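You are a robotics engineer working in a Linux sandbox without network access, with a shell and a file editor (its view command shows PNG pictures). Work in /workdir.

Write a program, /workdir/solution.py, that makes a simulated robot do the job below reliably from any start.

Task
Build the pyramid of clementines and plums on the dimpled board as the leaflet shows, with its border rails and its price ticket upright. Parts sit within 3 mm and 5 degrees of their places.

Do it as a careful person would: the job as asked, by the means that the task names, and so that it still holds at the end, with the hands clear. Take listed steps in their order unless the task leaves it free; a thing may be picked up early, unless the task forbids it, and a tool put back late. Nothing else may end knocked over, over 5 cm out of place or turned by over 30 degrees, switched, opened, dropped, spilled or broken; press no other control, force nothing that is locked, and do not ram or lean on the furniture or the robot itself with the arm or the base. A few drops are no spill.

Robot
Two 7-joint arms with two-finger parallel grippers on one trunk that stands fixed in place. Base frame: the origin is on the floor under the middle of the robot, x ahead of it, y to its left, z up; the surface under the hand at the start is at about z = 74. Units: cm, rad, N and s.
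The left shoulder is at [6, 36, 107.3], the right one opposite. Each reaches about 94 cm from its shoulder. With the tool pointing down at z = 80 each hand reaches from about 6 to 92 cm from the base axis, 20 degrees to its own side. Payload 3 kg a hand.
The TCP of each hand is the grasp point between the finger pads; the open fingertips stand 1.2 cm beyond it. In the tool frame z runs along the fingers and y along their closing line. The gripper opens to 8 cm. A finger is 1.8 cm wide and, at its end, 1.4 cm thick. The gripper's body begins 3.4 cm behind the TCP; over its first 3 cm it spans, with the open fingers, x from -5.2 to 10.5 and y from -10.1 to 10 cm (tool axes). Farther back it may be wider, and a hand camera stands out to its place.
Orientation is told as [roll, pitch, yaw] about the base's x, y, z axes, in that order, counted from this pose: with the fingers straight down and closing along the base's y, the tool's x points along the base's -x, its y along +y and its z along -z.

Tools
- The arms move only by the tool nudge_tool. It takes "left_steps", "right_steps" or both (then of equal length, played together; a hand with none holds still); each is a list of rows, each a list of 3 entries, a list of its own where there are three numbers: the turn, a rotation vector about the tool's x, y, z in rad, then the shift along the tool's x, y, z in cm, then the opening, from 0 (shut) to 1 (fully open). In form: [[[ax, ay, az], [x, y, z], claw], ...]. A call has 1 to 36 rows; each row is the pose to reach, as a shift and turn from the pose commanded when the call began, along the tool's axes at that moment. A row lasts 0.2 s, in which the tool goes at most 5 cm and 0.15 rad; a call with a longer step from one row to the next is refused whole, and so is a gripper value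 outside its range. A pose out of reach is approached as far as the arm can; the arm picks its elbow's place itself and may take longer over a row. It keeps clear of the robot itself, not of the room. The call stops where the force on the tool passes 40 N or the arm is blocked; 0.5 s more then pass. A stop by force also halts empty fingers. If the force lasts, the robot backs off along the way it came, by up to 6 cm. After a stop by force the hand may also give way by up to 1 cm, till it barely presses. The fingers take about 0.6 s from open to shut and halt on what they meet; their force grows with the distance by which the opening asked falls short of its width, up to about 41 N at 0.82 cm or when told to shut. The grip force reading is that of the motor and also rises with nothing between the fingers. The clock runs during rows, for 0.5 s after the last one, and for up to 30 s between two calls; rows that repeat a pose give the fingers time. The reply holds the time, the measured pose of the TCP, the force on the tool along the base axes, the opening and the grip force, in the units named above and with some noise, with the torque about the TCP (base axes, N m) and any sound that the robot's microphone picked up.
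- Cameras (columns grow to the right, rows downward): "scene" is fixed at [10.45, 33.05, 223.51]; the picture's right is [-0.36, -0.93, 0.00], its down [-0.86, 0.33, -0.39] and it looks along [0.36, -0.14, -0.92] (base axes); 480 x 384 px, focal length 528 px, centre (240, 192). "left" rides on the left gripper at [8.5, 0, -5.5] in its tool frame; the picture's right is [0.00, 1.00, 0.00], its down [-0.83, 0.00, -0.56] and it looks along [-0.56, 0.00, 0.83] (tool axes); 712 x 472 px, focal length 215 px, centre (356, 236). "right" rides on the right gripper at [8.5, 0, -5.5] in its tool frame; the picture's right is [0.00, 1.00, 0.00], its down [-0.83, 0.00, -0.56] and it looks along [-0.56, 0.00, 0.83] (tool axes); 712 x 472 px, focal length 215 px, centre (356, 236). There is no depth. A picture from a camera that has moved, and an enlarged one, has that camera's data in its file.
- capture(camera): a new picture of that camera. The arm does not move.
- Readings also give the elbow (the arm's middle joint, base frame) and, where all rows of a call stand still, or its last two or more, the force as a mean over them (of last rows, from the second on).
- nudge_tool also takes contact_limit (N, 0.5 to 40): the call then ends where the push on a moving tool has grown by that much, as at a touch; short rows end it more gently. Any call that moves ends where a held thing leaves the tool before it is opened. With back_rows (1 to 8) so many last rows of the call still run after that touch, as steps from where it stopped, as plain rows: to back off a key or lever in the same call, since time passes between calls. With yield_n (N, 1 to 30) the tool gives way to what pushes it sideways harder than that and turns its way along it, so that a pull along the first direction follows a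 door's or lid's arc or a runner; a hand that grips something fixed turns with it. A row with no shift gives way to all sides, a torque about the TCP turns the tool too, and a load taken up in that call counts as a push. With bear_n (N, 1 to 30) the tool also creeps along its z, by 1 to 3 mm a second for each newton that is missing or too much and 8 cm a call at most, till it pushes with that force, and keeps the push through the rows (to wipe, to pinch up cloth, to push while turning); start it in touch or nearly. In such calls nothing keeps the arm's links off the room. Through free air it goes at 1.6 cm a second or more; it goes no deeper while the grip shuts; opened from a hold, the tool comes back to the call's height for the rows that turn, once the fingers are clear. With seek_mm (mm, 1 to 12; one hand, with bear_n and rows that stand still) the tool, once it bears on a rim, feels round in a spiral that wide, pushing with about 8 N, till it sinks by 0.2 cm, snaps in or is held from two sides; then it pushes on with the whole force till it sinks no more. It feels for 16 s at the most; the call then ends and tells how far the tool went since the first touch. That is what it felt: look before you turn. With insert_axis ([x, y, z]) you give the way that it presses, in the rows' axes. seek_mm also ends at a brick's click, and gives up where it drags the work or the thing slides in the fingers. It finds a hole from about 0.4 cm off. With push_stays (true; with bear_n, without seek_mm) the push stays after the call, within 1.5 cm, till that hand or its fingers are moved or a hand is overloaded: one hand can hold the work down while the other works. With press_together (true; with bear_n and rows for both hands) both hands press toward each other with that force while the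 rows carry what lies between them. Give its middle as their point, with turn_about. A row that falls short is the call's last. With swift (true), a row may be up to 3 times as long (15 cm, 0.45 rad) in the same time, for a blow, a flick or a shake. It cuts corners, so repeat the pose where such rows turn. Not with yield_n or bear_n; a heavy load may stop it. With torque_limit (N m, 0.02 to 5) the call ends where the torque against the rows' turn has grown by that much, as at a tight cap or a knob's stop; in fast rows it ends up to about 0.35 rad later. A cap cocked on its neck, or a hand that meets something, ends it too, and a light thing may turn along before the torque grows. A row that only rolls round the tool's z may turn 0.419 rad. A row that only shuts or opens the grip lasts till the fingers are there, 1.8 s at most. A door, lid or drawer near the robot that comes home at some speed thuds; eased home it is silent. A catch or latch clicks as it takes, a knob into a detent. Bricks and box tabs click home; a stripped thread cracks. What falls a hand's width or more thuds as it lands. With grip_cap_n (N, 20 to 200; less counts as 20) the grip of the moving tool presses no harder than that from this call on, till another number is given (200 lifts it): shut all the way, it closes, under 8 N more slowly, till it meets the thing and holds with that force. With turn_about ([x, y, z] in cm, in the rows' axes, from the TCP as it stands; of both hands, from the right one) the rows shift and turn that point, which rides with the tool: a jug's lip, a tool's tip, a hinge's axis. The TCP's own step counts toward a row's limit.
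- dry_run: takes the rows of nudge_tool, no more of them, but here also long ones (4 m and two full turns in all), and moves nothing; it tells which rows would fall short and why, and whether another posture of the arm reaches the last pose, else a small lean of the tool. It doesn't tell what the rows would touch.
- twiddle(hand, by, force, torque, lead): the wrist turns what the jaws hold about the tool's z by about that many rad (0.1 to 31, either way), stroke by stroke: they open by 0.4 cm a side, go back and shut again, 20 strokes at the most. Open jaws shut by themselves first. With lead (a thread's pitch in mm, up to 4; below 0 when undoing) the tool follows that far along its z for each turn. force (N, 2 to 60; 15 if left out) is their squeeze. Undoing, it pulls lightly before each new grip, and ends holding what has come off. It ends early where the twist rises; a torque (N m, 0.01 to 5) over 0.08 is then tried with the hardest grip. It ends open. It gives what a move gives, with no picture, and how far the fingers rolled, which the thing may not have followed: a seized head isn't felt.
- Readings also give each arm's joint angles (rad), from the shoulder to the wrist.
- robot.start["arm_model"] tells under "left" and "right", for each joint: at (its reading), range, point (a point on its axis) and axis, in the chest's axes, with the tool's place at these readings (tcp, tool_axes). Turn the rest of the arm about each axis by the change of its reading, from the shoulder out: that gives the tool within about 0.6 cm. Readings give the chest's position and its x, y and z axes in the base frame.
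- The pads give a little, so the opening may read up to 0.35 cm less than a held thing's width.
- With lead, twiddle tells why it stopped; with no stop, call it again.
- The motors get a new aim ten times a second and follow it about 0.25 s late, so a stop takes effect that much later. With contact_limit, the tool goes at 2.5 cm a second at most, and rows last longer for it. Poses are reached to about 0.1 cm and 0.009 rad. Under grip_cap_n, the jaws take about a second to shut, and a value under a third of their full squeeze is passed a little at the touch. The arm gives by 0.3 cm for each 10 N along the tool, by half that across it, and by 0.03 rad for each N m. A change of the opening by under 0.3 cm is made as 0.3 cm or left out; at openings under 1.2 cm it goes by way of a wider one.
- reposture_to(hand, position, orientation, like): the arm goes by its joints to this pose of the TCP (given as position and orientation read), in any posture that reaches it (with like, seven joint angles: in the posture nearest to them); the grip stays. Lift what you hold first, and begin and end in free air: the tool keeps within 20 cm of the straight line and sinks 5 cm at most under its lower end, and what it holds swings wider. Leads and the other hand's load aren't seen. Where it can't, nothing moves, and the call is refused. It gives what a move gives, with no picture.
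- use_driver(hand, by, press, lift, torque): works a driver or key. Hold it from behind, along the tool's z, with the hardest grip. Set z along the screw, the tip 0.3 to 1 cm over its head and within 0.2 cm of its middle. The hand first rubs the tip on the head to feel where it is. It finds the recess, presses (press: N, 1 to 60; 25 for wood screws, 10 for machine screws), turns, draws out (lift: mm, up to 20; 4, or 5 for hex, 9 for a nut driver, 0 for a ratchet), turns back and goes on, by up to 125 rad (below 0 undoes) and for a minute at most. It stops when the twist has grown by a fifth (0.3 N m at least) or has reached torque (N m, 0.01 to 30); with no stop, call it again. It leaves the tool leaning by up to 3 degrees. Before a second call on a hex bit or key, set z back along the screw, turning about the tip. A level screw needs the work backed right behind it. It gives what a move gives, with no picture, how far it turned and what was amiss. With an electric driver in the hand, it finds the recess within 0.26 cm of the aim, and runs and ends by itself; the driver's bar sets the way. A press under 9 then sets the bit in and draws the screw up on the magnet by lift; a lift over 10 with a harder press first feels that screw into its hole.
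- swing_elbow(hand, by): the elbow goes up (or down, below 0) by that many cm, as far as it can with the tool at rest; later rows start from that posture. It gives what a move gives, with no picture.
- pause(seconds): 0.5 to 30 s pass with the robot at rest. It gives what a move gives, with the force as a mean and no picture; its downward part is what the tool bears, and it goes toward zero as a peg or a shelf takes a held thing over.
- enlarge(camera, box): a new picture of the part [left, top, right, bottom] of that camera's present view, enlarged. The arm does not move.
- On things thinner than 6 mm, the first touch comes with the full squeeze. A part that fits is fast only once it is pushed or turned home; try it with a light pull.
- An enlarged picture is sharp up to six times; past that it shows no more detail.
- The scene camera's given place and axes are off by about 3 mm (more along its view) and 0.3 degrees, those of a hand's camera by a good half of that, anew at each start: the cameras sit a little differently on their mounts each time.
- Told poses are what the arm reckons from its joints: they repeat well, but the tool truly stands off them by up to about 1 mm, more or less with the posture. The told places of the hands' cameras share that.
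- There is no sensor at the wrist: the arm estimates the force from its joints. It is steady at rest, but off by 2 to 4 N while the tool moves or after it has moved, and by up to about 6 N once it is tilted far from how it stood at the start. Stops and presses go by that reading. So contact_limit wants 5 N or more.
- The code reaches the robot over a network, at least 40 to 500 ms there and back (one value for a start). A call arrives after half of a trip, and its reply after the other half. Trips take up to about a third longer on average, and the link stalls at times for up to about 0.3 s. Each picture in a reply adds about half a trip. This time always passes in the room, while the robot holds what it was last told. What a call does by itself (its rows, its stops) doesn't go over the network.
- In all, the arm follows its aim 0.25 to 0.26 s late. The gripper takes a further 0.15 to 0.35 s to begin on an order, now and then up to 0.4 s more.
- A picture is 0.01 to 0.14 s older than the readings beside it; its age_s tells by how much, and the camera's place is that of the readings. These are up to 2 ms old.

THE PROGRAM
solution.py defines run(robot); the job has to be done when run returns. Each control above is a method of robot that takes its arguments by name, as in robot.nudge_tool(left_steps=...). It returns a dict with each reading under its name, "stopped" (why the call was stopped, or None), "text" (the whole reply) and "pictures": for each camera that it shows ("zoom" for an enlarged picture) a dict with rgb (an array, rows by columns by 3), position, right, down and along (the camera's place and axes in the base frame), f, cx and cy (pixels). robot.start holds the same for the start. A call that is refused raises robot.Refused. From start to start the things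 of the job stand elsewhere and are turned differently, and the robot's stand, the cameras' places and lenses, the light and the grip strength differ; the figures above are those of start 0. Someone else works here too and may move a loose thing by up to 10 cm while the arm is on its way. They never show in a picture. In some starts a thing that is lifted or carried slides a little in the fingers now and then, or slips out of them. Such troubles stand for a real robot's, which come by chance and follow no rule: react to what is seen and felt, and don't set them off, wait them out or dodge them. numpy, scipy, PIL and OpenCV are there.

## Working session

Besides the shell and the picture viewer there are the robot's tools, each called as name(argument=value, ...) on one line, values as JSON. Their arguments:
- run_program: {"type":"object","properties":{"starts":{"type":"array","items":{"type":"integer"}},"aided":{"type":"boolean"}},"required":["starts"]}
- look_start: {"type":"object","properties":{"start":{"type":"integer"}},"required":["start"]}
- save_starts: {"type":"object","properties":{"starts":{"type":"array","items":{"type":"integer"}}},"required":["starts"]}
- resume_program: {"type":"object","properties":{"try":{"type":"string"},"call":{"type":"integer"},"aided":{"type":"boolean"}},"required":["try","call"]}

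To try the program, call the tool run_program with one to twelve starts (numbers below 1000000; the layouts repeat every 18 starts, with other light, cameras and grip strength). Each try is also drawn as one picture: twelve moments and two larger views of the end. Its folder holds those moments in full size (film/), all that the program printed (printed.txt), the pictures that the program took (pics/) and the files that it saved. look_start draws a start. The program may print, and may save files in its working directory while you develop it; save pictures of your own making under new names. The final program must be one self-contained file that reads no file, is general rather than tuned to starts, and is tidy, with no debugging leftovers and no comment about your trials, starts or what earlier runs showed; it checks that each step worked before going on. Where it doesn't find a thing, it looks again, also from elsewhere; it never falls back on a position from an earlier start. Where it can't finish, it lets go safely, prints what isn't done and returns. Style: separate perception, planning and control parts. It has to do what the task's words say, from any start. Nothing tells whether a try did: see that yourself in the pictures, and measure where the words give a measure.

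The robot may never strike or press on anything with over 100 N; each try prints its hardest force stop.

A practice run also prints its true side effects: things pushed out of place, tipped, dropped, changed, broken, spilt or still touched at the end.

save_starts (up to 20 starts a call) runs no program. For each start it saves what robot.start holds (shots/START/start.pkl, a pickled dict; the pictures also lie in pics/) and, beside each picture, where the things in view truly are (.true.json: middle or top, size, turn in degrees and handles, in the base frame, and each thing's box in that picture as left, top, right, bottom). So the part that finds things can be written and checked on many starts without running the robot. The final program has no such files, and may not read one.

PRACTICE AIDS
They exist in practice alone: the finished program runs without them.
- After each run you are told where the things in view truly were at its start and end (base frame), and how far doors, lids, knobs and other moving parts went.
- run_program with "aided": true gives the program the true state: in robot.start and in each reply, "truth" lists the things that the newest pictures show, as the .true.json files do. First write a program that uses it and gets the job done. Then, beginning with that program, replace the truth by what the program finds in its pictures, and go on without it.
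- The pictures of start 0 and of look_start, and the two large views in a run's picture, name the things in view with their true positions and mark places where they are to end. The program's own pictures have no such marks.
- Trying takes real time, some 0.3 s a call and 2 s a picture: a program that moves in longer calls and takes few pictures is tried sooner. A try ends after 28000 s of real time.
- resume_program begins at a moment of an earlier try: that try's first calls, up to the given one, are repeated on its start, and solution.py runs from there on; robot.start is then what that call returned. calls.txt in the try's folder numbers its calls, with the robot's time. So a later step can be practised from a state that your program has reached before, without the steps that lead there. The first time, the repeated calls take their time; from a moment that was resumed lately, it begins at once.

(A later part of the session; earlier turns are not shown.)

```bash
cd /workdir && cat src/e_plan.py
```

```text
# ======================================================================================================
# Planning: stances of the hand, the room around the arm, and routes
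# ======================================================================================================
# A stance is (x, y, z, yaw, lean x, lean y): fingers down, turned by yaw, then pointing towards the lean.
# A side is 1 for the left arm and -1 for the right one.

def stance_axes(stances):
    stances = np.asarray(stances, float)
    return turn(stances[..., 5:6] * X - stances[..., 4:5] * Y) @ turn(stances[..., 3:4] * Z) @ FINGERS_DOWN


def stance_pose(stance):
    return Pose(stance[:3], stance_axes(stance))


def bearing(side, points):
    return np.arctan2(points[..., 1] - side * SHOULDER[1], points[..., 0] - SHOULDER[0])


def stance_of(side, pose):
    """The stance of a tool pose, with the yaw as the wrist gets there."""
    lean = unit(pose.R[:2, 2]) * np.arccos(np.clip(-pose.R[2, 2], -1, 1))
    yaw = Pose(pose.p, turn([-lean[1], lean[0], 0]) @ pose.R @ FINGERS_DOWN).yaw
    middle = bearing(side, pose.p) + side * WRIST_TURN.mean()
    return np.array([*pose.p, middle + wrap(yaw - middle), *lean])


def moved(stances, shift):
    return stances + np.concatenate(np.broadcast_arrays(shift, np.zeros(3)), -1)


def drawn_back(stances, distance):
    return moved(stances, -distance * stance_axes(stances)[..., 2])


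def between(a, b, step, turn_step):
    """Stances from just after a up to b."""
    count = int(max(norm(b[:3] - a[:3]) / step, norm(b[3:] - a[3:]) / turn_step)) + 1
    return a + np.outer(np.arange(1, count + 1) / count, b - a)


def arm_balls(side, stances):
    """The wrist's middle, and the centres and radii of balls that cover the wrist and the forearm."""
    tcp, along = stances[:, :3], stance_axes(stances)[:, :, 2]
    ahead = unit((tcp - WRIST_BACK * along - SHOULDER * [1, side, 1]) * [1, 1, 0])
    forearm = unit(ahead - 0.5 * Z)
    across = unit(forearm - along * (forearm * along).sum(-1, keepdims=True))
    wrist, inwards = tcp - WRIST_BACK * along - WRIST_ASIDE * across, side * np.cross(along, across)
    balls = [(tcp - back * along, 4.6) for back in (12.5, 15, 17.5, 20, 23, 26)]
    balls += [(wrist + 4.4 * across, 5.0), (wrist, 5.6), (wrist + 4 * inwards, 5.6), (wrist + 8 * inwards, 5.4),
              (wrist + 7 * inwards - 7 * forearm, 5.0), (wrist - 16 * forearm, 7.0)]
    return wrist, np.stack([centre for centre, _ in balls], 1), np.array([radius for _, radius in balls])


def ease(side, stances):
    """1 or more where the arm is at ease, falling to 0 at the end of its reach."""
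    stretch = norm(arm_balls(side, stances)[0] - SHOULDER * [1, side, 1])
    twist = side * (stances[:, 3] - bearing(side, stances))
    return np.min([(stretch - STRETCH[0]) / 3, (STRETCH[1] - stretch) / 2,
                   (twist - WRIST_TURN[0]) / 0.3, (WRIST_TURN[1] - twist) / 0.3], axis=0)


def strain(side, stances):
    spare = ease(side, stances)
    return np.where(spare < 0, np.inf, ramp(spare, 1, 0))


def crowding_of(share):
    """0 with a full share of the berth, growing as it shrinks, and fast once a touch is likely."""
    return 5 * np.maximum(1 - share, 0) ** 2 + 60 * np.maximum(0.15 - share, 0)


class Space:
    """What the arm has to keep clear of, each solid with the berth that it should be given."""

    FAR = 4.0

    def __init__(self, table, things):
        depth, width = TABLE_HALF
        room = [(Box.span(both(99), both(99), (-9, 0)), 1.4), (Box.span((depth, 99), both(99), (0, 99)), 1.4)]
        for side in (-1, 1):
            room += [(Box.span((-depth - 15, depth), (side * (width + 2), side * 99), (0, 12)), 1.6),
                     (Box.span((depth - 16, depth), (side * (width + 1), side * 99), (0, 30)), 1.6)]
        self.obstacles = [(solid.placed(table.pose), berth) for solid, berth in room]
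        for thing in things:
            berth = 1.6 if thing.kind == "leaflet" else 0.5 if thing.place or thing.kind == "board" else 0.9
            self.obstacles += [(solid, berth) for solid in thing.solids]
        self.table, self.things = table, things
        self.leaflet = next(thing for thing in things if thing.kind == "leaflet")

    def gaps(self, side, stances, gap, load=(), obstacles=None):
        """The distance, for each stance and each obstacle, of the arm and of the solids in its hand."""
        boxes = finger_solids(gap) + HAND_BODY + HAND_FITTINGS + [part for part in load if isinstance(part, Box)]
        parts = boxes + [part for part in load if isinstance(part, Ball)]
        wire = np.concatenate([box.wire(0.7) for box in boxes])
        tcp, axes = stances[:, :3], stance_axes(stances)
        _, centres, radii = arm_balls(side, stances)
        middle = tcp - 5 * axes[:, :, 2]
        span = norm(wire + 5 * Z).max() + self.FAR
        gaps = []
        for solid, _ in obstacles or self.obstacles:
            least = np.minimum((solid.distance(centres) - radii).min(1), self.FAR)
            near = solid.distance(middle) < span
            if near.any():
                probes, radius = solid.probes()
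                probes = (probes - tcp[near, None]) @ axes[near]
                found = [part.distance(probes).min(1) - radius for part in parts]
                if isinstance(solid, Box):
                    turned = axes[near].transpose(0, 2, 1)
                    found.append(solid.distance(tcp[near, None] + wire @ turned).min(1))
                    found += [solid.distance(tcp[near] + ball.centre @ turned) - ball.radius for ball in parts[len(boxes):]]
                least[near] = np.minimum(least[near], np.min(found, axis=0))
            gaps.append(least)
        return np.stack(gaps, 1)

    def crowding(self, side, stances, gap, load=()):
        return crowding_of((self.gaps(side, stances, gap, load) / [berth for _, berth in self.obstacles]).min(1))

    def near_wall(self, side, a, b, gap, load=()):
        return self.gaps(side, between(a, b, 1.5, 0.1), gap, load, self.obstacles[1:2]).min() < 2.0

    def route(self, side, start, goal, gap, load=()):
        """Stances that lead to the goal over the things on the table, or None."""
        goods = Box.span(both(99), both(99), (0, 5.7)).placed(self.table.pose)
        obstacles = self.obstacles + [(goods, 0.3)]
        berths = 1.0 + np.array([berth for _, berth in obstacles])
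        ends = np.array([start, goal])
        end_gaps = self.gaps(side, ends, gap, load, obstacles)
        nodes = np.concatenate([ends, self.detours(side, start), self.detours(side, goal)])
        nodes = nodes[np.isfinite(strain(side, nodes)) | (np.arange(len(nodes)) < 2)]
        costs = norm((nodes[:, None] - nodes) * [1, 1, 1.3, 8, 15, 15]) + 0.5

        def shortfall(stances):
            gaps = self.gaps(side, stances, gap, load, obstacles)
            way = norm(stances[:, None, :3] - ends[:, :3])[..., None]
            wanted = np.minimum(berths, (end_gaps + 0.12 * way - 0.1).min(1))
            needed = np.minimum(0.3 * berths, (np.minimum(end_gaps, 0.5) + 0.04 * way - 0.15).min(1))
            return np.where((gaps < needed).any(1), np.inf, np.maximum(wanted - gaps, 0).max(1))

        blocked = 2 + np.flatnonzero(np.isinf(shortfall(nodes[2:])))
        costs[blocked] = costs[:, blocked] = np.inf
        checked = set()
        while True:
            total, before = dijkstra(costs, indices=1, return_predecessors=True)
            if not np.isfinite(total[0]):
                return None
            chain = [0]
            while chain[-1] != 1:
                chain.append(before[chain[-1]])
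            legs = [leg for leg in zip(chain, chain[1:]) if leg not in checked]
            if not legs:
                return nodes[chain[1:]]
            for a, b in legs:
                stances = between(nodes[a], nodes[b], 1.2, 0.1)
                beyond = np.isinf(strain(side, stances[3:])).any()
                costs[a, b] = costs[b, a] = np.inf if beyond else costs[a, b] + 40 * shortfall(stances).max()
                checked |= {(a, b), (b, a)}

    def detours(self, side, stance):
        """Stances above, beside and short of a stance, which lead round the leaflet and the shoulder and over the pyramid."""
        x, y, _ = self.leaflet.pose.into(stance[:3])
        aside = (0, 4 * np.sign(y), 9 * np.sign(y)) if x > -14 and abs(y) > LEAFLET_HALF - 5 else (0,)
        shifts = [self.leaflet.pose.R @ (back, out, 0) for out in aside for back in {-0.25 * abs(out), min(-14 - x, 0)}]
        outwards = (stance[:3] - SHOULDER * [1, side, 1]) * [1, 1, 0]
        shifts += [unit(outwards) * out for out in (4, 8) if norm(outwards) < 36]
        nodes = [moved(stance, shift + Z * rise) for shift in shifts for rise in (0, 1.2, 3.5, 7, 12)]
        return np.array([node for node in nodes if (node != stance).any()] + [drawn_back(stance, 6)])

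    def way_out(self, point):
        """The step by which a hand above a point gets out into the open."""
        x, y, _ = self.leaflet.pose.into(point)
        return self.leaflet.pose.R @ (-1.0, 5.0 * np.sign(y), 1.0) if x > -3 else self.leaflet.pose.R @ (-2.0, 0, 3.0)


# ======================================================================================================
# Planning: how to take a part and how to put it down
# ======================================================================================================

HALF_TURN = Pose.level(0, 0, 0, np.pi)
FRUIT_DEPTH = 0.5
APPROACH = 4.5
HOPELESS = 16.0
LONGEST_PULL = 4.2
SKIM = 0.7
MEETING_POINT, HANDS_APART = np.array([46.0, 0.0, 98.0]), {"green rail": 8.2, "white rail": 8.2, "ticket": 5.8}


class Move:
    """A stance at which the fingers open to gap or shut from it; hold is the part's pose in the tool frame.
    The way leads there; from its last stance, the gate, the hand looks at its work.  It may drag the part to an end."""

    def __init__(self, stance, way, gap, hold, cost, end=None):
        self.stance, self.way, self.gate, self.end = stance, way, way[-1], end
        self.gap, self.hold, self.cost = gap, hold, cost


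def best_stance(space, side, stances, costs, gap, bound=np.inf):
    """The index and cost of the best stance under the bound, with the room on the way in and out counted in."""
    stations = [(stances, 1.0), (drawn_back(stances, APPROACH), 0.4), (moved(stances, Z * APPROACH), 0.3),
                (drawn_back(stances, APPROACH / 2), 0.2)]
    costs = costs + np.max([strain(side, station) for station, _ in stations], axis=0)
    best, order = None, np.argsort(costs)
    for first in range(0, len(order), 32):
        batch = order[first:first + 32]
        for station, weight in stations:
            batch = batch[costs[batch] < bound]
            if len(batch):
                costs[batch] += weight * space.crowding(side, station[batch], gap)
        if len(batch) and costs[batch].min() < bound:
            best = batch[np.argmin(costs[batch])]
            bound = costs[best]
    return best, bound


def preference(now, failed=(), weight=1):
    """The cost of stances: for turning away from the present one, and for being like those that failed."""
    def cost(stances):
        change = norm(stances[:, 3:] - now[3:])
        likeness = sum(ramp(norm((stances - stance) * [0.1, 0.1, 0.1, 1, 2, 2]), 0.7, 0.2) for stance in failed)
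        return weight * 0.12 * change + 0.2 * (change > 0.06) + 1.5 * likeness
    return cost


def attitudes(first_yaw, leans, ways):
    """Rows of (yaw, lean x, lean y) all round."""
    leans = [(0, 0)] + [lean * np.array([np.cos(way), np.sin(way)]) for lean in np.radians(leans)
                        for way in first_yaw + np.arange(ways) * 2 * np.pi / ways]
    return np.array([[yaw, *lean] for yaw in wrap(first_yaw, np.pi / 12) + degrees(-270, 270, 15) for lean in leans])


def round_stances(centre, rows, inside):
    """Stances of these attitudes that bring the point inside, of the tool frame, to the centre."""
    stances = np.column_stack([np.tile(centre, (len(rows), 1)), rows])
    return moved(stances, -(stance_axes(stances) @ np.asarray(inside)[..., None])[..., 0])


def plan_fruit_take(space, side, fruit, bias, last=None):
    """Takes the best of a grid of attitudes.  In a tight corner, the best of several parts of the grid are
    reshaped for more room.  last is an earlier plan to start from."""
    middle = Z * FRUIT_DEPTH

    def best_of(rows, gap, price, bound):
        stances = round_stances(fruit.pose.p, rows, middle)
        costs = price + 2 * norm(rows[:, 1:]) + bias(stances)
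        best, cost = best_stance(space, side, stances, costs, gap, bound)
        return None if best is None else Move(stances[best], [drawn_back(stances[best], APPROACH)], gap, Pose(middle), cost)

    if last:
        move = best_of(last.stance[None, 3:], last.gap, 0, 2.0) if len(last.way) == 1 else thread_in(space, side, fruit, last)
        if move and move.cost < max(last.cost + 2, 2.0):
            return move
    grid = attitudes(0.0, (12, 24, 35), 8)
    move = best_of(grid, 7.2, 0, 1.5) or best_of(grid, 5.9, 0.6, 1.8)
    if move:
        return move
    sector = np.floor(grid[:, 0] / np.radians(45))
    seeds = filter(None, (best_of(grid[sector == k], 7.2, 0, 200) for k in np.unique(sector)))
    for seed in sorted(seeds, key=lambda seed: seed.cost)[:5]:
        option = thread_in(space, side, fruit, seed)
        option.cost += bias(option.stance[None])[0]
        if option.cost < (move.cost if move else HOPELESS):
            move = option
        if move and move.cost < 3.0:
            break
    return move


def thread_in(space, side, fruit, seed):
    """Reshapes a way to a fruit for the most room.  The unknowns are the hand's attitude, the fruit's place between
    the fingers, and how far the gate lies off the straight way back."""
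    gap, way_out = FULL_GAP - 0.1, space.way_out(fruit.pose.p)
    obstacles = space.obstacles + [(fruit.solids[0], 0.6)]
    berths = np.array([berth for _, berth in obstacles])
    usual, scales = np.array([0, 0, 0, 0, 0, FRUIT_DEPTH] + [0] * 6), np.array([9, .5, .5, .4, 2, .6, 5, 5, 4, .7, .5, .5])
    low = np.array([-9, -1.1, -1.1, -0.3, -1.1, 0.1, -4, -4, -2, -1, -1, -1])
    high = np.array([9, 1.1, 1.1, 0.3, 1.1, 0.7, 4, 4, 2, 1, 1, 1])

    def stations(rows):
        grips = round_stances(fruit.pose.p, rows[:, :3], rows[:, 3:6])
        gates = drawn_back(grips, APPROACH) + rows[:, 6:]
        return np.stack([grips + share * (gates - grips) for share in np.linspace(0, 1, 5)]
                        + [moved(gates, share * way_out) for share in (0.3, 0.6, 1.0)], 1)

    def shares(rows):
        """The share of each berth that is kept at each station, by the arm and by the fruit on its way out."""
        stances = stations(rows).reshape(-1, 6)
        kept = space.gaps(side, stances, gap, obstacles=obstacles) / berths
        centres = stances[:, :3] + stance_axes(stances)[:, :, 2] * FRUIT_DEPTH
        carried = [(solid.distance(centres) - FRUIT_R + 0.5) / 0.9 for solid, _ in space.obstacles[1:]]
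        return np.column_stack([kept, np.min(carried, axis=0), 0.3 + ease(side, stances)]).reshape(len(rows), -1)

    def misfit(rows):
        return np.column_stack([np.maximum(1 - shares(rows), 0) ** 2, 0.25 * (rows - usual) / scales])

    def slopes(row):
        values = misfit(row + np.vstack([np.zeros(12), np.diag(scales * 2e-3)]))
        return (values[1:] - values[0]).T / (scales * 2e-3)

    row = np.array([*seed.stance[3:], *seed.hold.p, *(seed.gate - drawn_back(seed.stance, APPROACH))])
    row = least_squares(lambda r: misfit(r[None])[0], np.clip(row, low + 1e-3, high - 1e-3), slopes, (low, high),
                        x_scale=np.minimum(scales, 1), ftol=3e-3, max_nfev=30).x
    way = stations(row[None])[0]
    cost = 1.0 + 2 * norm(row[1:3]) + crowding_of(shares(row[None]).min()) + strain(side, way).max()
    return Move(way[0], [way[-1], way[4]], gap, Pose(row[3:6]), cost)


def plank_hold(shift, height, pitch):
    return Pose((-shift, 0, height), turn(Y * np.radians(pitch)) @ FINGERS_DOWN).inv()


def plank_holds(kind, roll=0):
    """Ways to hold a rail or the ticket, each with its price: shifted along it, higher, pitched about the closing line.
    The best ones give the camera a view of a rail's end.  One that has rolled over must leave room for the other hand."""
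    if kind == "ticket" and roll:
        heights, shifts, pitches = (FINGER_TIP,), (HANDS_APART[kind] / 2,), (0,)
    elif kind == "ticket":
        heights, shifts, pitches = (TICKET_TOP - 0.3,), (0, -1.2, 1.2), (0, -10, 10, -20, 20)
    elif roll:
        heights, shifts, pitches = height_of(kind, roll) + np.array([-0.2, 0.1]), (6.5, 5.3, 4.1), (0,)
    else:
        heights, shifts, pitches = (RAIL_TOP - 0.35, RAIL_TOP), (1.5, 0.3, 3.5, -1.8, -3.5, -5.5), (0, -12, 12, -24, 24)
    holds = [(plank_hold(shift, height, pitch), 0.3 * (j + k) + abs(pitch) / 12)
             for j, height in enumerate(heights) for k, shift in enumerate(shifts) for pitch in pitches]
    return sorted(holds, key=lambda option: option[1])


def plank_stances(side, pose, hold):
    return np.array([stance_of(side, end @ hold.inv()) for end in (pose, pose @ HALF_TURN)])


def plan_plank_take(space, side, plank, target, bias):
    """A rail or the ticket has to be taken in such a way that it can then be put at the target, unless it changes hands.
    For a flat ticket the fingertips go right down to what it lies on, so the room is judged a little above that."""
    move, pose = None, plank.pose.levelled() if plank.flat else plank.pose
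    for hold, price in plank_holds(plank.kind, plank.roll):
        if price >= (move.cost if move else HOPELESS):
            break
        put = None if plank.roll else plan_put(space, side, plank, hold, target, bias)
        later, stances = put.cost if put else 0, plank_stances(side, pose, hold)
        for spare, extra in ((2.0, 0), (1.2, 0.2), (0.7, 0.6)) if put or plank.roll else ():
            costs, gap = price + extra + later + bias(stances), plank.width + spare
            best, cost = best_stance(space, side, moved(stances, Z * SKIM * plank.flat), costs, gap,
                                     move.cost if move else 2 * HOPELESS)
            if best is not None and cost - later < HOPELESS:
                move = Move(stances[best], [moved(stances[best], Z * APPROACH)], gap, hold, cost)
    return move


def plan_take(space, side, thing, target, bias, last=None):
    """The space is that without the thing."""
    if thing.kind in FRUITS:
        return plan_fruit_take(space, side, thing, bias, last)
    return plan_plank_take(space, side, thing, target, bias)


def plan_put(space, side, thing, hold, target, bias):
    """How to put down a part that is held so.  Where the fingers have no room, a fruit is let go a little higher."""
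    gap, hover = max(thing.width + 0.7, 2.2), 2.8 if thing.kind == "ticket" else APPROACH
    if thing.kind in FRUITS:
        stances = round_stances(target.p, attitudes(target.yaw, (16,), 8), hold.p)
        drops = np.repeat((0.1, 0.4, 0.7, 1.0, 1.4, 1.9, 2.4), len(stances))
        stances = moved(np.tile(stances, (7, 1)), np.outer(drops, Z))
        costs = drops + 1.5 * norm(stances[:, 4:])
    else:
        stances, costs = plank_stances(side, target.shifted(Z * SKIM * thing.flat), hold), 0
    best, cost = best_stance(space, side, stances, costs + bias(stances), gap, HOPELESS)
    return None if best is None else Move(stances[best], [moved(stances[best], Z * hover)], gap, hold, cost)


def plan_hand_over(side, plank):
    """The hands meet at a right angle, with their cameras turned away from each other.  Returns the stance of the
    hand that gives the plank, the move of the one that takes it, and the roll that the plank has for that one."""
    options, height = [], plank.width
    hold = plank_hold(HANDS_APART[plank.kind] + plank.hold.p[0], height - 0.35, 0)
    for yaw in (0, np.pi):
        give = round_stances(MEETING_POINT, [(-side * yaw, 0, -side * np.pi / 4)], plank.hold.out(Z * plank.height / 2))[0]
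        take = round_stances(MEETING_POINT, [(side * (np.pi - yaw), 0, side * np.pi / 4)], hold.out(Z * height / 2))[0]
        _, y, z = ((stance_pose(take) @ hold).inv() @ stance_pose(give) @ plank.hold @ rolled(plank.kind, plank.roll)).R[:, 2]
        move = Move(take, [drawn_back(take, 20), drawn_back(take, APPROACH)], RAIL_TOP + 2.5, hold, -z)
        options.append((give, move, round(np.arctan2(-y, z) / (np.pi / 2)) % 4))
    return min(options, key=lambda option: round(option[1].cost))


def plan_pull(table, leaflet, board, places, limit):
    """The shift of the board away from the leaflet that gives the hand room at those of the places that need it."""
    space, away = Space(table, [leaflet]), -leaflet.pose.R[:, 0]
    pulls = np.arange(0, max(limit, 0) + 0.01, 0.1)
    costs = 0.1 * pulls + 0.5 * (pulls > 0)
    for place in (place for place in places if place.kind not in FRUITS):
        options = [space.crowding(side, moved(stance, np.outer(pulls, away)), WIDTH[place.kind] + 0.8)
                   for side in (1, -1) for stance in plank_stances(side, board.pose @ place.pose, plank_holds(place.kind)[0][0])]
        costs += np.min(options, axis=0)
    return away * pulls[np.argmin(costs)]


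def roomier_pose(space, side, ticket, holder):
    """The pose, a short pull and a slight turn away, in which the ticket would be easiest to take."""
    def free(pose):
        return all(Thing("holder", pose @ ticket.pose.inv() @ holder.pose).gap_to(other) > min(holder.gap_to(other), 1.0) - 0.2
                   for other in space.things)

    def cost(pose):
        holds = plank_holds("ticket")
        stances = np.concatenate([plank_stances(side, pose, hold) for hold, _ in holds])
        costs = np.repeat([price for _, price in holds], 2) + 0.1 * norm(pose.p - ticket.pose.p)
        return best_stance(space, side, stances, costs, 1.5)[1] + abs(wrap(pose.yaw - ticket.pose.yaw))

    poses = [ticket.pose.shifted(turn(Z * way) @ space.leaflet.pose.R[:, 0] * pull) @ Pose.level(0, 0, 0, angle)
             for way in degrees(90, 270, 30) for pull in (2.0, LONGEST_PULL - 0.4) for angle in degrees(-22, 22, 11)]
    return min(filter(free, poses), key=cost, default=ticket.pose)


def plan_swivel(space, side, ticket, holder, bias):
    """The hand is too wide for a ticket that stands close along the wall or half behind the leaflet.  Shut askew on it,
    or on its very end, the fingers can draw it with its holder to where there is room.  The space is that without the two."""
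    end, crowded = roomier_pose(space, side, ticket, holder), Space(space.table, space.things + [ticket])
    grips = [(shift, pitch, degrees(-70, 70, 10), 6.5) for shift in (0, -2, 2) for pitch in (0, -7, 7, -15, 15, -30, 30)]
    grips += [(shift, pitch, degrees(-10, 10, 10), 2.4) for shift in (-3.1, 3.1) for pitch in range(-40, 41, 8)]
    move = None
    for (shift, pitch, skews, gap), flip in itertools.product(grips, (Pose(), HALF_TURN)):
        hold = plank_hold(shift, TICKET_TOP - 0.3, pitch)
        straight, last = ticket.pose @ flip @ hold.inv(), stance_of(side, end @ flip @ hold.inv())
        stances = np.array([stance_of(side, Pose(straight.p, turn(Z * skew) @ straight.R)) for skew in skews])
        load = [solid.placed(hold @ flip @ ticket.pose.inv()) for solid in holder.solids]
        room = np.min([space.gaps(side, stances + share * (last - stances), 1.0, load, space.obstacles[1:]).min(1)
                       for share in (0, 0.3, 0.6, 1)], axis=0)
        costs = crowding_of(room / 1.2) + strain(side, last[None]) + np.abs(stances[:, 3] - last[3]) + abs(pitch) / 30
        best, cost = best_stance(crowded, side, stances, costs + bias(stances), gap, move.cost if move else HOPELESS)
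        if best is not None:
            move = Move(stances[best], [moved(stances[best], Z * APPROACH)], gap, hold, cost, last)
    return move


def plan_slide(space, side, ticket, tray_share, bias):
    """A flat ticket that is propped up or lies in a corner is drawn, under the tips of the shut fingers, to where it lies
    level with room around it.  It cannot be drawn up onto a tray that it does not lean on.  The space is that without it."""
    start, hold = ticket.pose.levelled(), plank_holds("ticket", ticket.roll)[0][0]
    outline, around = (np.insert(patch(both(TICKET_HALF[0] + margin / 4), both(TICKET_TOP / 2 + margin), 0.5), 2, 0, axis=1)
                       for margin in (0, 2.0))
    on_table = ticket.pose.out(outline)[:, 2].max() < TABLE_Z + TRAY_TOP / 2

    def room(points):
        points = points * [1, 1, 0] + Z * (TABLE_Z + 0.8)
        return np.array([solid.distance(points).min() for solid, _ in space.obstacles[1:]])

    def cost(shift):
        way = np.concatenate([start.out(outline) + share * shift for share in (0.25, 0.5, 0.75, 1)])
        squeeze = np.minimum(room(start.out(outline)), 0.5) - room(way)
        share = tray_share(start.out(around) + shift)
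        if squeeze.max() > 0.3 or on_table and tray_share(way) > 0.1 or space.table.pose.into(way)[:, 0].min() < -TABLE_HALF[0]:
            return np.inf
        end = Pose((*(start.p + shift)[:2], TABLE_Z + round(share) * TRAY_TOP + SKIM), start.R)
        grip = best_stance(space, side, plank_stances(side, end, hold), np.zeros(2), TICKET_TOP + 2.0)[1]
        return min(grip, 2 * HOPELESS) + 40 * min(share, 1 - share) + 0.15 * norm(shift)

    shift = min((turn(Z * way) @ X * distance for way in degrees(0, 330, 30) for distance in (2.5, 5, 7.5, 10)), key=cost)
    rows = attitudes(0.0, (12, 24), 8)
    stances = round_stances(ticket.pose.out(Z * ticket.height) + 1.2 * unit(shift), rows, Z * FINGER_TIP)
    costs = 3 * norm(rows[:, 1:]) + bias(stances) + space.crowding(side, moved(stances, shift + Z * 2 * SKIM), 0.0)
    best, _ = best_stance(space, side, moved(stances, Z * 2 * SKIM), costs, 0.0, HOPELESS)
    if best is None or np.isinf(cost(shift)):
        return None
    return Move(stances[best], [moved(stances[best], Z * APPROACH)], 0.0, None, 0.0, moved(stances[best], shift))
```

```bash
cd /workdir && sed -n 1,270p src/g_task.py
```

```text
# ======================================================================================================
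# The task
# ======================================================================================================

MOST_SETBACKS, MOST_ROUNDS = 8, 70
AIMS = [(0, 0), (0, -0.08), (0, 0.08), (0.12, 0), (-0.12, 0), (0.1, -0.15), (-0.1, 0.15), (-0.1, -0.15), (0.1, 0.15)]


class Unable(Exception):
    """The job cannot be carried on."""


class Job:
    def __init__(self, robot):
        self.arms = [Arm(robot, side) for side in (1, -1)]
        self.scene = Scene()
        self.failed, self.vacated = [], []
        self.setbacks, self.pulled, self.swivelled, self.given_up_on = 0, 0.0, False, 0

    # ---- getting about -------------------------------------------------------------------------------

    def go(self, arm, stance):
        """Goes to a stance by a free route, feeling its way where that runs close to the wall."""
        space = self.scene.space()
        load = arm.load.solids_at(arm.load.hold) if arm.load else []
        route = space.route(arm.side, arm.stance, stance, arm.gap, load)
        if route is None:
            note("no route", arm.stance, stance)
            return False
        for goal in route:
            start = arm.stance
            if space.near_wall(arm.side, start, goal, arm.gap, load):
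                if not arm.move([goal], contact_limit=1.5 * TOUCH_FORCE):
                    return False
            elif not arm.move([goal]):
                return False
        return True

    def park(self, arm):
        rest = np.array([36.0, 42.0 * arm.side, 108.0, 0, 0, 0])
        return arm.near(rest, 3, 0.3) or self.go(arm, rest)

    def travel(self, arm, stance):
        """Goes to a stance once the other arm is out of the way."""
        return all(self.park(other) for other in self.arms if other is not arm) and self.go(arm, stance)

    def bias(self, arm):
        return preference(arm.stance, self.failed)

    # ---- looking round -------------------------------------------------------------------------------

    def view_of(self, point, height=20.0, yaw=0.0):
        """A view of a point of the table, from the nearest place above it where the hand is clear of the leaflet."""
        table, arm = self.scene.table.pose, next((arm for arm in self.arms if arm.load), self.arms[int(point[1] < 0)])
        x, y, _ = table.into(point)
        x = np.clip(x - 3, -TABLE_HALF[0], table.into(self.scene.leaflet.pose.p)[0] - 8)
        stance = np.array([*table.out((x, np.clip(y, -50, 50), height)), yaw, -0.2, 0])
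        while ease(arm.side, stance[None])[0] < 1 and norm(stance[:2] - [40, 30 * arm.side]) > 2:
            stance[:2] += unit([40, 30 * arm.side] - stance[:2])
        if self.travel(arm, stance) and not arm.load:
            arm.open(FULL_GAP)
        self.still_holds(arm)
        return arm.look()

    def overview(self):
        """A view of each half of the table."""
        views = []
        for arm in self.arms:
            x, y, _ = self.scene.table.pose.out((-6, 34 * arm.side, 0))
            self.go(arm, np.array([x, y, TABLE_Z + 33, 0, -0.25, 0]))
            views.append(arm.look())
        return views

    def survey(self):
        scene, views = self.scene, []
        for x, y, z in ((38, 28, 112), (32, 36, 118), (36, 22, 122)):
            for arm in self.arms:
                arm.move([np.array([x, y * arm.side, z, 0, 0, 0.0])])
                views.append(arm.look())
            if scene.find_setting(views):
                break
        else:
            raise Unable("the table and the leaflet were not found")
        views += self.overview()
        self.search_board(scene.locate_board(views)[1].p)
        near = [view for arm in self.arms for view in self.calibrate(arm)]
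        scene.refine_setting(views + near)
        scene.discover(views)
        note("survey", scene.table.pose.p, scene.leaflet.pose.p, scene.board.pose.p, np.degrees(scene.board.pose.yaw), "missing", scene.missing())

    def calibrate(self, arm):
        """Looks at the board with the hand turned three ways, which tells how its camera sits."""
        views = []
        for yaw in np.radians((45, -30, -105)):
            x, y, _ = self.scene.board.pose.p
            self.travel(arm, np.array([x - 2, y + 3 * arm.side, TABLE_Z + 17, arm.side * yaw, 0, 0]))
            views.append(arm.look())
        calibrate(arm.camera, self.scene.board, views, self.scene.things)
        note("calibrated", arm.camera.offset[:3], np.degrees(arm.camera.offset[3:]), self.scene.board.pose.p)
        return views

    def search_board(self, around=None):
        """Looks for the board from high enough to see all of it; it may have been moved."""
        around = self.scene.board.pose.p if around is None else around
        for x, y, height in ((0, 0, 22), (-4, 12, 20), (-4, -12, 20), (-6, 0, 28), (0, 30, 26), (0, -30, 26)):
            if self.scene.find_board(self.view_of(around + [x, y, 0], height)):
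                return
        raise Unable("the board was not found")

    def search(self):
        """Looks for the missing parts: where one was last seen, on the board, and then all over the table."""
        scene = self.scene
        points = [scene.board.pose.p] + [scene.table.pose.out((x, y, 0)) for x, y in (
            (-12, 25), (12, 30), (12, 50), (-12, 48), (-12, -25), (12, -30), (12, -50), (-12, -48), (-20, 0))]
        if scene.last_seen is not None:
            points = [scene.last_seen] + sorted(points, key=lambda point: norm(point - scene.last_seen))
        for point in points:
            view = self.view_of(point)
            if norm((point - scene.board.pose.p)[:2]) < 12 and scene.track_board(view):
                scene.inspect([view])
            scene.track_loose(view)
            scene.discover([view])
            if not scene.missing():
                break
        self.given_up_on = scene.missing()

    def inspect(self):
        """Checks from both sides that all that was placed is still there."""
        board = self.scene.board.pose.p
        views = [self.view_of(board + Y * aside - X * 4, 19) for aside in (8, -8)]
        if not all([self.scene.track_board(view) for view in views]):
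            self.search_board()
        self.scene.inspect(views)

    # ---- taking a part -------------------------------------------------------------------------------

    def choose(self, things, target):
        """The one of the things that is easiest to bring to the target, the arm for it, and the move that takes it."""
        options = []
        for thing in sorted(things, key=lambda thing: norm(thing.pose.p - target.p)):
            for arm in sorted(self.arms, key=lambda arm: -arm.side * (thing.pose.p[1] + target.p[1] / 2)):
                move = plan_take(self.scene.space(thing), arm.side, thing, target, self.bias(arm))
                if move:
                    options.append((move.cost, thing, arm, move))
                    break
            if options and options[-1][0] < 1.5:
                break
        return min(options, key=lambda option: option[0])[1:] if options else None

    def enter(self, arm, move):
        """Brings the open hand to the gate of a move."""
        if not arm.near(move.gate, 2.5, 0.4) and not self.travel(arm, move.way[0]):
            return False
        arm.open(move.gap)
        if len(move.way) > 1:
            return arm.creep(move.gate, 1.5 * TOUCH_FORCE) < 0.5
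        return arm.near(move.gate, 0.2, 0.02) or arm.move([move.gate])

    def leave(self, arm, move):
        for stance in move.way[::-1]:
            if not (arm.creep(stance, 2 * TOUCH_FORCE) < 1.0 if len(move.way) > 1 else arm.move([stance])):
                return

    def grip(self, arm, thing, move):
        """Goes from the gate down to a part and shuts the fingers on it; if that fails, opens them and goes back."""
        deeper = SKIM * thing.flat
        if arm.creep(drawn_back(move.stance, -deeper)) < 0.35 + deeper and arm.shut(thing):
            note("  gripped", arm.gap, arm.squeeze, arm.pose.p - move.stance[:3])
            return True
        note("  grip failed", arm.gap, arm.pose.p - move.stance[:3])
        self.failed.append(move.stance)
        if arm.gap < 0.4 * thing.width:
            self.scene.felt_nothing(thing)
        arm.open(move.gap)
        self.leave(arm, move)
        return False

    def finds(self, arm, thing):
        """Brings the thing's pose up to date from the hand's view, and tells whether it is still about there."""
        if thing.place:
            return self.scene.track_board(arm.look())
        self.scene.track_loose(arm.look(), thing, max(0.7 - 0.1 * self.setbacks, 0.4))
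        return thing in self.scene.things

    def seize(self, arm, thing, move, replan):
        """Looks at the thing from close by, in case it is not quite where it was, and grips it.  replan gives a new
        move from the last one.  Returns the move that has gripped it."""
        for _ in range(3):
            note(" seize", thing.kind, show(move))
            if not self.enter(arm, move):
                self.failed.append(move.stance)
                return None
            last, move = move, self.finds(arm, thing) and replan(move)
            if move and arm.near(move.gate, 1.2, 0.15):
                return move if self.enter(arm, move) and self.grip(arm, thing, move) else None
            if len(last.way) > 1:
                self.leave(arm, last)
            if not move:
                break
        return None

    def take(self, arm, thing, target, move):
        """Lifts a part that is to go to the target."""
        scene = self.scene
        move = self.seize(arm, thing, move, lambda last: plan_take(scene.space(thing), arm.side, thing, target, self.bias(arm), last))
        if not move:
            return False
        if thing.kind in RAILS and not scene.on_board(thing):
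            self.vacated.append(thing.pose)
        arm.load, thing.hold = thing, move.hold.shifted(-Y * move.hold.p[1])
        if (arm.pose @ thing.hold).R[:, 0] @ thing.pose.R[:, 0] < 0:
            thing.roll = -thing.roll % 4
        if thing.kind in FRUITS and norm(move.stance[4:]) > 0.1:
            arm.move([moved(arm.stance, 0.6 * Z)])
        self.leave(arm, move)
        return self.still_holds(arm)

    def stand_up(self, giver):
        """A rail or the ticket that has rolled over changes hands until it is held from above.
        Returns the hand that has it last."""
        plank = giver.load
        while plank.roll:
            self.scene.track_held(plank, giver.look())
            taker = self.arms[int(giver.side > 0)]
            stance, move, roll = plan_hand_over(giver.side, plank)
            note(" hand over", plank.roll, roll, show(move))
            arrived = self.travel(giver, stance)
            if not (self.still_holds(giver) and arrived and self.go(taker, move.way[0])):
                break
            taker.open(move.gap)
            if not (taker.move([move.gate]) and self.grip(taker, Thing(plank.kind, plank.pose, roll), move)):
                taker.move([move.way[0]])
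                self.still_holds(giver)
                break
            giver.open(plank.width + 2.0)
            giver.move([drawn_back(stance, 20)])
            giver.load, taker.load, plank.hold, plank.roll, giver = None, plank, move.hold, roll, taker
        return giver

    def drag(self, arm, move, end):
        """Draws what the fingers have gripped over the table, lets go and rises.  Returns the hand's motion."""
        start = arm.pose
        arm.creep(end, 2.5 * TOUCH_FORCE)
        motion = arm.pose @ start.inv()
        arm.open(min(move.gap, arm.gap + 2.0))
        arm.move([moved(arm.stance, Z * APPROACH)])
        return motion

    def still_holds(self, arm):
        if arm.load and not arm.holds(arm.load):
            arm.load.pose = arm.pose @ arm.load.hold
            self.scene.forget(arm.load)
            arm.load = None
            arm.wait(2.0)
        return bool(arm.load)

    # ---- putting a part down -------------------------------------------------------------------------

    def line_up(self, arm, goal):
        """Holds the part right above a pose on the board, as the camera sees both.  Returns the move that puts it there."""
        scene, thing, seen = self.scene, arm.load, False
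        for looks in range(7):
            bias, slack = preference(arm.stance, weight=4 if seen else 1), 4 if thing.kind in FRUITS else max(looks - 1, 1)
            move = plan_put(scene.space(), arm.side, thing, thing.hold, scene.board.pose @ goal, bias)
            if not move or seen and arm.near(move.gate, 0.25 * slack, 0.01 * slack):
                return move
            note(" put", goal.p, show(move))
            arrived = arm.move([move.gate]) if arm.near(move.gate, 1.0, 0.1) else self.travel(arm, move.gate)
```

```bash
cd /workdir && sed -n 271,530p src/g_task.py
```

```text
            if not self.still_holds(arm):
                return None
            if arrived:
                view = arm.look()
                seen = scene.track_held(thing, view) or thing.kind in FRUITS
                if not scene.track_board(view):
                    seen = False
                    self.search_board()
                    if not arm.load:
                        return None
        return None

    def lower(self, arm, move, place):
        """Lowers the part from the gate, and tells whether it has gone into its place."""
        thing = arm.load
        arm.move([moved(move.gate, -0.3 * Z)])
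        short = arm.creep(move.stance, speed=CREEP_SPEED / (1 if thing.kind in FRUITS else 2))
        if short > 0.15: note("  lowered", arm.pose.p - move.stance[:3])
        if not self.still_holds(arm) or short > 0.4:
            return False
        if thing.kind in FRUITS:
            return True
        view = arm.look()
        if not (self.scene.track_held(thing, view) and self.scene.track_board(view)):
            return False
        distance, angle = place.miss(self.scene.board, thing.pose)
        note("  seated", ((self.scene.board.pose @ place.pose).inv() @ thing.pose).p, np.degrees(angle))
        return distance < 0.6 and angle < np.radians(3)

    def let_go(self, arm, gap):
        arm.load.pose, arm.load.hold, arm.load = arm.pose @ arm.load.hold, None, None
        arm.open(gap)

    def steady(self, arm, ticket):
        """The ticket may tip over within the play of its slot.  Almost shut about its top, the fingers bring it upright
        and keep it so while they rise.  Returns the view from above it."""
        stance, gap = arm.stance, arm.gap
        for _ in range(3):
            arm.creep(stance)
            arm.open(2 * ticket.width)
            arm.creep(drawn_back(stance, 2.2))
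            arm.open(gap)
            arm.move([drawn_back(stance, APPROACH)])
            view = arm.look()
            self.scene.track_board(view)
            seen = self.scene.seen_at(ticket.place, [view], ticket)[0]
            note("  lean", np.degrees(seen.pose.tilt))
            if seen.pose.tilt < np.radians(3):
                break
        return view

    def put(self, arm, place):
        """Puts the held part in its place, and looks whether it stays there.  It may still be held if that fails."""
        scene, thing, first_hold = self.scene, arm.load, arm.load.hold
        for aside in AIMS[:2] if thing.kind in FRUITS else AIMS:
            move = self.line_up(arm, place.pose @ Pose((*aside, 0)))
            if not move or any(aside) and (first_hold.inv() @ thing.hold).tilt > 0.3:
                return False
            if self.lower(arm, move, place):
                break
            if not arm.load:
                return False
            arm.move([moved(arm.stance, Z * (move.gate[2] - arm.pose.p[2]))])
            if not self.still_holds(arm):
                return False
        else:
            return False
        self.let_go(arm, move.gap)
        scene.seat(thing, place)
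        if thing.kind == "ticket":
            view = self.steady(arm, thing)
        else:
            arm.move([drawn_back(arm.stance, APPROACH)])
            view = arm.look()
            scene.track_board(view)
        if not scene.sits(place, [view], thing):
            scene.forget(thing)
        return thing in scene.things

    def set_down(self, arm, poses):
        """Puts the held part down at the first of the poses that can be reached; failing that, right below the hand."""
        thing = arm.load
        for pose in poses:
            move = plan_put(self.scene.space(), arm.side, thing, thing.hold, pose, preference(arm.stance))
            if move and self.travel(arm, move.gate):
                goal = move.stance
                break
            if not self.still_holds(arm):
                return
        else:
            goal = moved(arm.stance, Z * (TABLE_Z + FINGER_TIP - arm.pose.p[2]))
        arm.creep(goal)
        if self.still_holds(arm):
            self.let_go(arm, thing.width + 1.0)
            arm.move([drawn_back(arm.stance, APPROACH)])

    def free_spots(self, thing):
        """Poses for a part at the spots that rails were taken from and that are still free, the roomiest first."""
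        def room(spot):
            return min(Thing(thing.kind, spot, thing.roll).gap_to(other) for other in self.scene.things if other is not thing)

        spots = [Pose(spot.p + Z * FRUIT_R * (thing.kind in FRUITS), spot.R) for spot in self.vacated]
        return sorted((spot for spot in spots if room(spot) > 0.7), key=room, reverse=True)

    # ---- building ------------------------------------------------------------------------------------

    def make_room(self):
        """The hand is too wide to work close to the leaflet, so the board is drawn a little away from it by its
        nearest rail.  A part that it would hem in is moved first.  Tells whether anything had to be done."""
        scene = self.scene
        pull = plan_pull(scene.table, scene.leaflet, scene.board, scene.empty(PLACES), LONGEST_PULL - self.pulled)
        handles = [rail for rail in scene.placed() if rail.kind in RAILS and (rail.pose.p - scene.board.pose.p) @ unit(pull) > 7]
        if not handles:
            return False
        note("pull", pull)
        after = Thing("board", scene.board.pose.shifted(pull))

        def hemmed_in(thing):
            return thing.gap_to(after) < min(0.6 if thing.kind in FRUITS else 2.2, thing.gap_to(scene.board) - 0.3)

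        for thing in filter(hemmed_in, scene.loose()):
            spots = [spot for spot in self.free_spots(thing) if not hemmed_in(Thing(thing.kind, spot, thing.roll))]
            if spots:
                choice = self.choose([thing], spots[0])
                if choice and self.take(choice[1], thing, spots[0], choice[2]):
                    self.set_down(choice[1], spots)
                return True
        self.draw_board(handles[0], pull)
        return True

    def draw_board(self, rail, pull):
        scene = self.scene
        choice = self.choose([rail], rail.pose)
        if not choice:
            return
        _, arm, move = choice
        move = self.seize(arm, rail, move, lambda _: plan_take(scene.space(rail), arm.side, rail, rail.pose, self.bias(arm)))
        if move:
            shift = (self.drag(arm, move, moved(arm.stance, pull)).out(rail.pose.p) - rail.pose.p) * [1, 1, 0]
            self.pulled += norm(shift)
            scene.move_board(scene.board.pose.shifted(shift))
        if not scene.track_board(arm.look()):
            self.search_board()

    def swivel(self, ticket, holder):
        """Gets the ticket's holder a little way off the wall.  Tells whether there was a way to try that."""
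        def plan(arm):
            return plan_swivel(self.scene.space(ticket, holder), arm.side, ticket, holder, self.bias(arm))

        arm = self.arms[int(ticket.pose.p[1] < 0)]
        move = plan(arm)
        if not move:
            return False
        move = self.seize(arm, ticket, move, lambda _: plan(arm))
        if move:
            self.swivelled = True
            self.drag(arm, move, move.end)
            end = arm.pose @ move.hold
            carry(ticket, [holder], Pose.level(*end.p[:2], ticket.pose.p[2], ticket.pose.yaw + wrap(end.yaw - ticket.pose.yaw, np.pi)))
            self.finds(arm, ticket)
        return True

    def slide(self, ticket):
        """Draws a flat ticket to where it can be pinched.  Tells whether there was a way to try that."""
        scene, arm = self.scene, self.arms[int(ticket.pose.p[1] < 0)]
        view = self.view_of(ticket.pose.p + 3 * X, 18)
        move = plan_slide(scene.space(ticket), arm.side, ticket, lambda points: tray_share(view, points, scene.things), self.bias(arm))
        if not move or not self.enter(arm, move):
            return False
        note(" slide", move.stance, move.end - move.stance)
        arm.creep(moved(move.stance, -Z * 2 * SKIM))
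        arm.wipe((move.end - move.stance)[:3])
        arm.move([moved(arm.stance, Z * APPROACH)])
        scene.forget(ticket)
        scene.last_seen, self.failed = arm.pose.p, []
        return True

    def free_ticket(self, ticket, choice):
        """Moves a ticket that is hard to take where it is.  Tells whether that was tried."""
        hard = not choice or choice[2].cost > 6
        if ticket.flat:
            return (hard or ticket.pose.tilt > 0.1 or len(self.failed) > 1) and self.slide(ticket)
        return hard and not self.swivelled and any(self.swivel(ticket, holder) for holder in self.scene.holders_of(ticket))

    def next_place(self):
        """The nearest empty place of the first step that is not complete."""
        for step in STEPS:
            if self.scene.empty(step):
                return min(self.scene.empty(step), key=lambda place: self.scene.board.pose.out(place.pose.p)[0])
        return None

    def fill(self, place):
        """Brings a part to a place.  One that has come to lie on the board is taken before any other.
        Parts that seem out of the hands' reach are looked for anew."""
        scene, target = self.scene, self.scene.board.pose @ place.pose
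        things = scene.loose(place.kind)
        if not things:
            raise Unable("no %s was found" % place.kind)
        choice = self.choose([thing for thing in things if scene.on_board(thing)], target) or self.choose(things, target)
        if place.kind == "ticket" and self.free_ticket(things[0], choice):
            return False
        if not choice:
            for thing in things:
                scene.forget(thing)
            return False
        thing, arm, move = choice
        if not self.take(arm, thing, target, move):
            return False
        origin, arm = thing.pose, self.stand_up(arm)
        if arm.load and not thing.roll and self.put(arm, place):
            return True
        if arm.load:
            self.failed.append(move.stance)
            self.set_down(arm, [origin] + self.free_spots(thing))
            self.inspect()
        return False

    def build(self):
        scene = self.scene
        for _ in range(MOST_ROUNDS):
            checkpoint(self)
            place = self.next_place()
            if scene.missing() > self.given_up_on or place and not scene.loose(place.kind):
                self.search()
                place = self.next_place()
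            if not place:
                self.inspect()
                if not self.next_place():
                    return
            elif self.setbacks < 5 and self.make_room() or not self.fill(place):
                self.setbacks += 1
                if self.setbacks > MOST_SETBACKS:
                    raise Unable("the %s could not be put in its place" % place.kind)
            else:
                self.setbacks, self.failed = 0, []
        raise Unable("parts keep leaving their places")

    def finish(self):
        """Lets go of anything that is still held, and takes the hands away."""
        for arm in self.arms:
            if arm.load:
                self.set_down(arm, self.free_spots(arm.load))
            if self.scene.leaflet and self.park(arm):
                arm.open(FULL_GAP)


def run(robot):
    job = Job(robot)
    try:
        if not restore(job):
            job.survey()
        job.build()
        print("The pyramid is built.")
    except (Unable, robot.Refused) as reason:
        print("Not finished: %s.  Still to be placed: %s." % (reason, ", ".join(place.kind for place in job.scene.empty(PLACES))))
    job.finish()
```

```bash
cd /workdir && cat dev/t_shots.py; cat dev/load.py; cat dev/sub.py; ls runs | tail -30
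```

```text
exec(open('/workdir/dev/load.py').read())
import sys,os,re
from multiprocessing import Pool
def note(*a): pass
NAME={'green border rail':'green rail','white border rail':'white rail'}
def one(i):
    cams={'left':Camera(),'right':Camera()}
    V=[pic(f'/workdir/shots/{i}/pics/000_{c}',cams[c]) for c in cams]
    T={(NAME.get(t['name'],t['name']),tuple(t['centre'])) for c in ('scene','left','right') for t in json.load(open(f'/workdir/shots/{i}/pics/000_{c}.true.json'))['things']}
    s=Scene()
    if not s.find_setting(V): return i,'SETTING table %s'%bool(s.table)
    sup,p=s.locate_board(V); s.board=Thing('board',p); s.things.append(s.board)
    b=[c for k,c in T if 'board' in k][0]; be=norm((p.out([0,-1.3,0])-b)[:2])
    s.discover(V); bad=[]; miss=[]
    for t in s.things:
        C=[c for k,c in T if k==t.kind]
        if t.kind in RAILS+('clementine',) and len(C)==PARTS[t.kind]:
            e=min(norm((t.pose.p-c)[:2]) for c in C)
            if e>1.2: bad.append('%s %.1f'%(t.kind[:5],e))
    cs={k:[colour_share(t,V,s.things) for t in s.things if t.kind==k] for k in ('clementine','plum','green rail','white rail')}
    tk=[t for t in s.things if t.kind=='ticket']
    return i,'L%s B%.2f/%.1f miss %s col %s T%s %s'%(s.table.pose.into(s.leaflet.pose.p)[:2].round(1),sup,be,''.join(str(s.missing(k)) for k in PARTS),' '.join('%.1f'%np.median(c) if c else '-' for c in cs.values()),s.table.pose.into(tk[0].pose.p)[:2].round() if tk else '-',' BAD '+str(bad) if bad else '')
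S=sorted(range(int(sys.argv[1]),int(sys.argv[2])),key=lambda i:(i%18,i))
for i,r in Pool(2).imap(one,S): print(i%18,i,re.sub(r' +',' ',r),flush=True)
import pickle,glob,numpy as np
np.set_printoptions(precision=2,suppress=True,linewidth=200)
src=''.join(open(f).read() for f in sorted(glob.glob('/workdir/src/*.py')))
def note(*a): print(*a)
exec(compile(src,'solution','exec'),globals())
from PIL import Image
_View=View
def View(d,cam,gap): return _View(d,cam,told_pose(d)@CAMERA_MOUNT.inv(),gap)
def survey(i):
    D=pickle.load(open(glob.glob(f'/workdir/runs/*_start{i}/survey.pkl')[0],'rb'))
    cams={'L':Camera(),'R':Camera()}
    V={k:View(D[k],cams[k[0]],8.0) for k in D}
    for k in V: V[k].rgb=D[k]['rgb']
    T={(t['name'],tuple(t['centre'])):t for k in D for t in D[k]['truth']}
    import json
    for c in ['scene','left','right']:
        for t in json.load(open(f'/workdir/shots/{i}/pics/000_{c}.true.json'))['things']: T[(t['name'],tuple(t['centre']))]=t
    return V,cams,list(T.values())
def draw(view,things,scale=2,box=None,reach=0.2):
    im=cv2.resize(view.rgb,None,fx=scale,fy=scale,interpolation=cv2.INTER_CUBIC)
    for t in things:
        s=Sighting(t,view,things,reach)
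        if not s.count: continue
        px=view.project(s.points);m=s.misses(Pose(),view.pose)
        for p,w,e in zip(px,s.weights,m):
            c=(0,255,0) if w>.5 and abs(e)<.9 else (255,0,0)
            q=np.round((p+.5)*scale-.5).astype(int); im[q[1]:q[1]+1+(scale>1),q[0]:q[0]+1+(scale>1)]=c
    return im[::-1,::-1]
import json
def pic(path,cam,gap=8.0):
    d=json.load(open(path+'.json')); d['rgb']=np.array(Image.open(path+'.png').convert('RGB'))
    v=View(d,cam,gap); v.rgb=d['rgb']; return v
def state(path):
    d=pickle.load(open(path,'rb')); s=Scene(); s.table=Thing("table",Pose(*d["table"]))
    for k,p,R,pl in d["things"]:
        t=Thing(k,Pose(p,R)); t.place=None if pl is None else PLACES[pl]; s.things.append(t)
    for t,r in zip(s.things,d.get("rolls",[])): t.roll=r
    s.last_seen=d.get("last")
    s.leaflet=[t for t in s.things if t.kind=="leaflet"][0]; s.board=[t for t in s.things if t.kind=="board"][0]
    cams={}
    for n,(o,b) in zip(('left','right'),d['cams']):
        cams[n]=Camera(); cams[n].offset,cams[n].balance=o,b
    return s,cams
def look(run,n):
    import sys; sys.path.insert(0,'/workdir/dev')
    from cap import captures
    run='/workdir/runs/'+run; f=open(run+'/looks.pkl','rb')
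    while True:
        d=pickle.load(f)
        if d['n']>=n: break
    pickle.dump(d,open('/tmp/_s.pkl','wb')); s,cams=state('/tmp/_s.pkl')
    for t,h in zip(s.things,d['holds']): t.hold=h and Pose(*h)
    return s,pic(captures(run)[d['n']],cams[d['arm']],d['gap'])
def looks(run):
    f=open('/workdir/runs/'+run+'/looks.pkl','rb')
    while True:
        try: yield pickle.load(f)
        except EOFError: return
def sub(f,a,b,n=1):
    f='/workdir/src/'+f
    s=open(f).read(); assert s.count(a)>=1,(f,a); assert n==0 or s.count(a)==n,(f,a,s.count(a)); open(f,'w').write(s.replace(a,b))
def cut(f,a,b,new):
    f='/workdir/src/'+f
    s=open(f).read(); i=s.index(a); j=len(s) if b is None else s.index(b,i); open(f,'w').write(s[:i]+new+s[j:])
027_start34
028_start30
028_start35
028_start36
028_start39
028_start40
028_start41
028_start42
028_start43
028_start44
028_start52
029_start44
030_start52
031_start52
032_start36
033_start36
034_start45
034_start46
034_start47
034_start48
034_start49
034_start50
034_start51
034_start53
034_start55
034_start56
034_start57
034_start62
035_start45
036_start49
```

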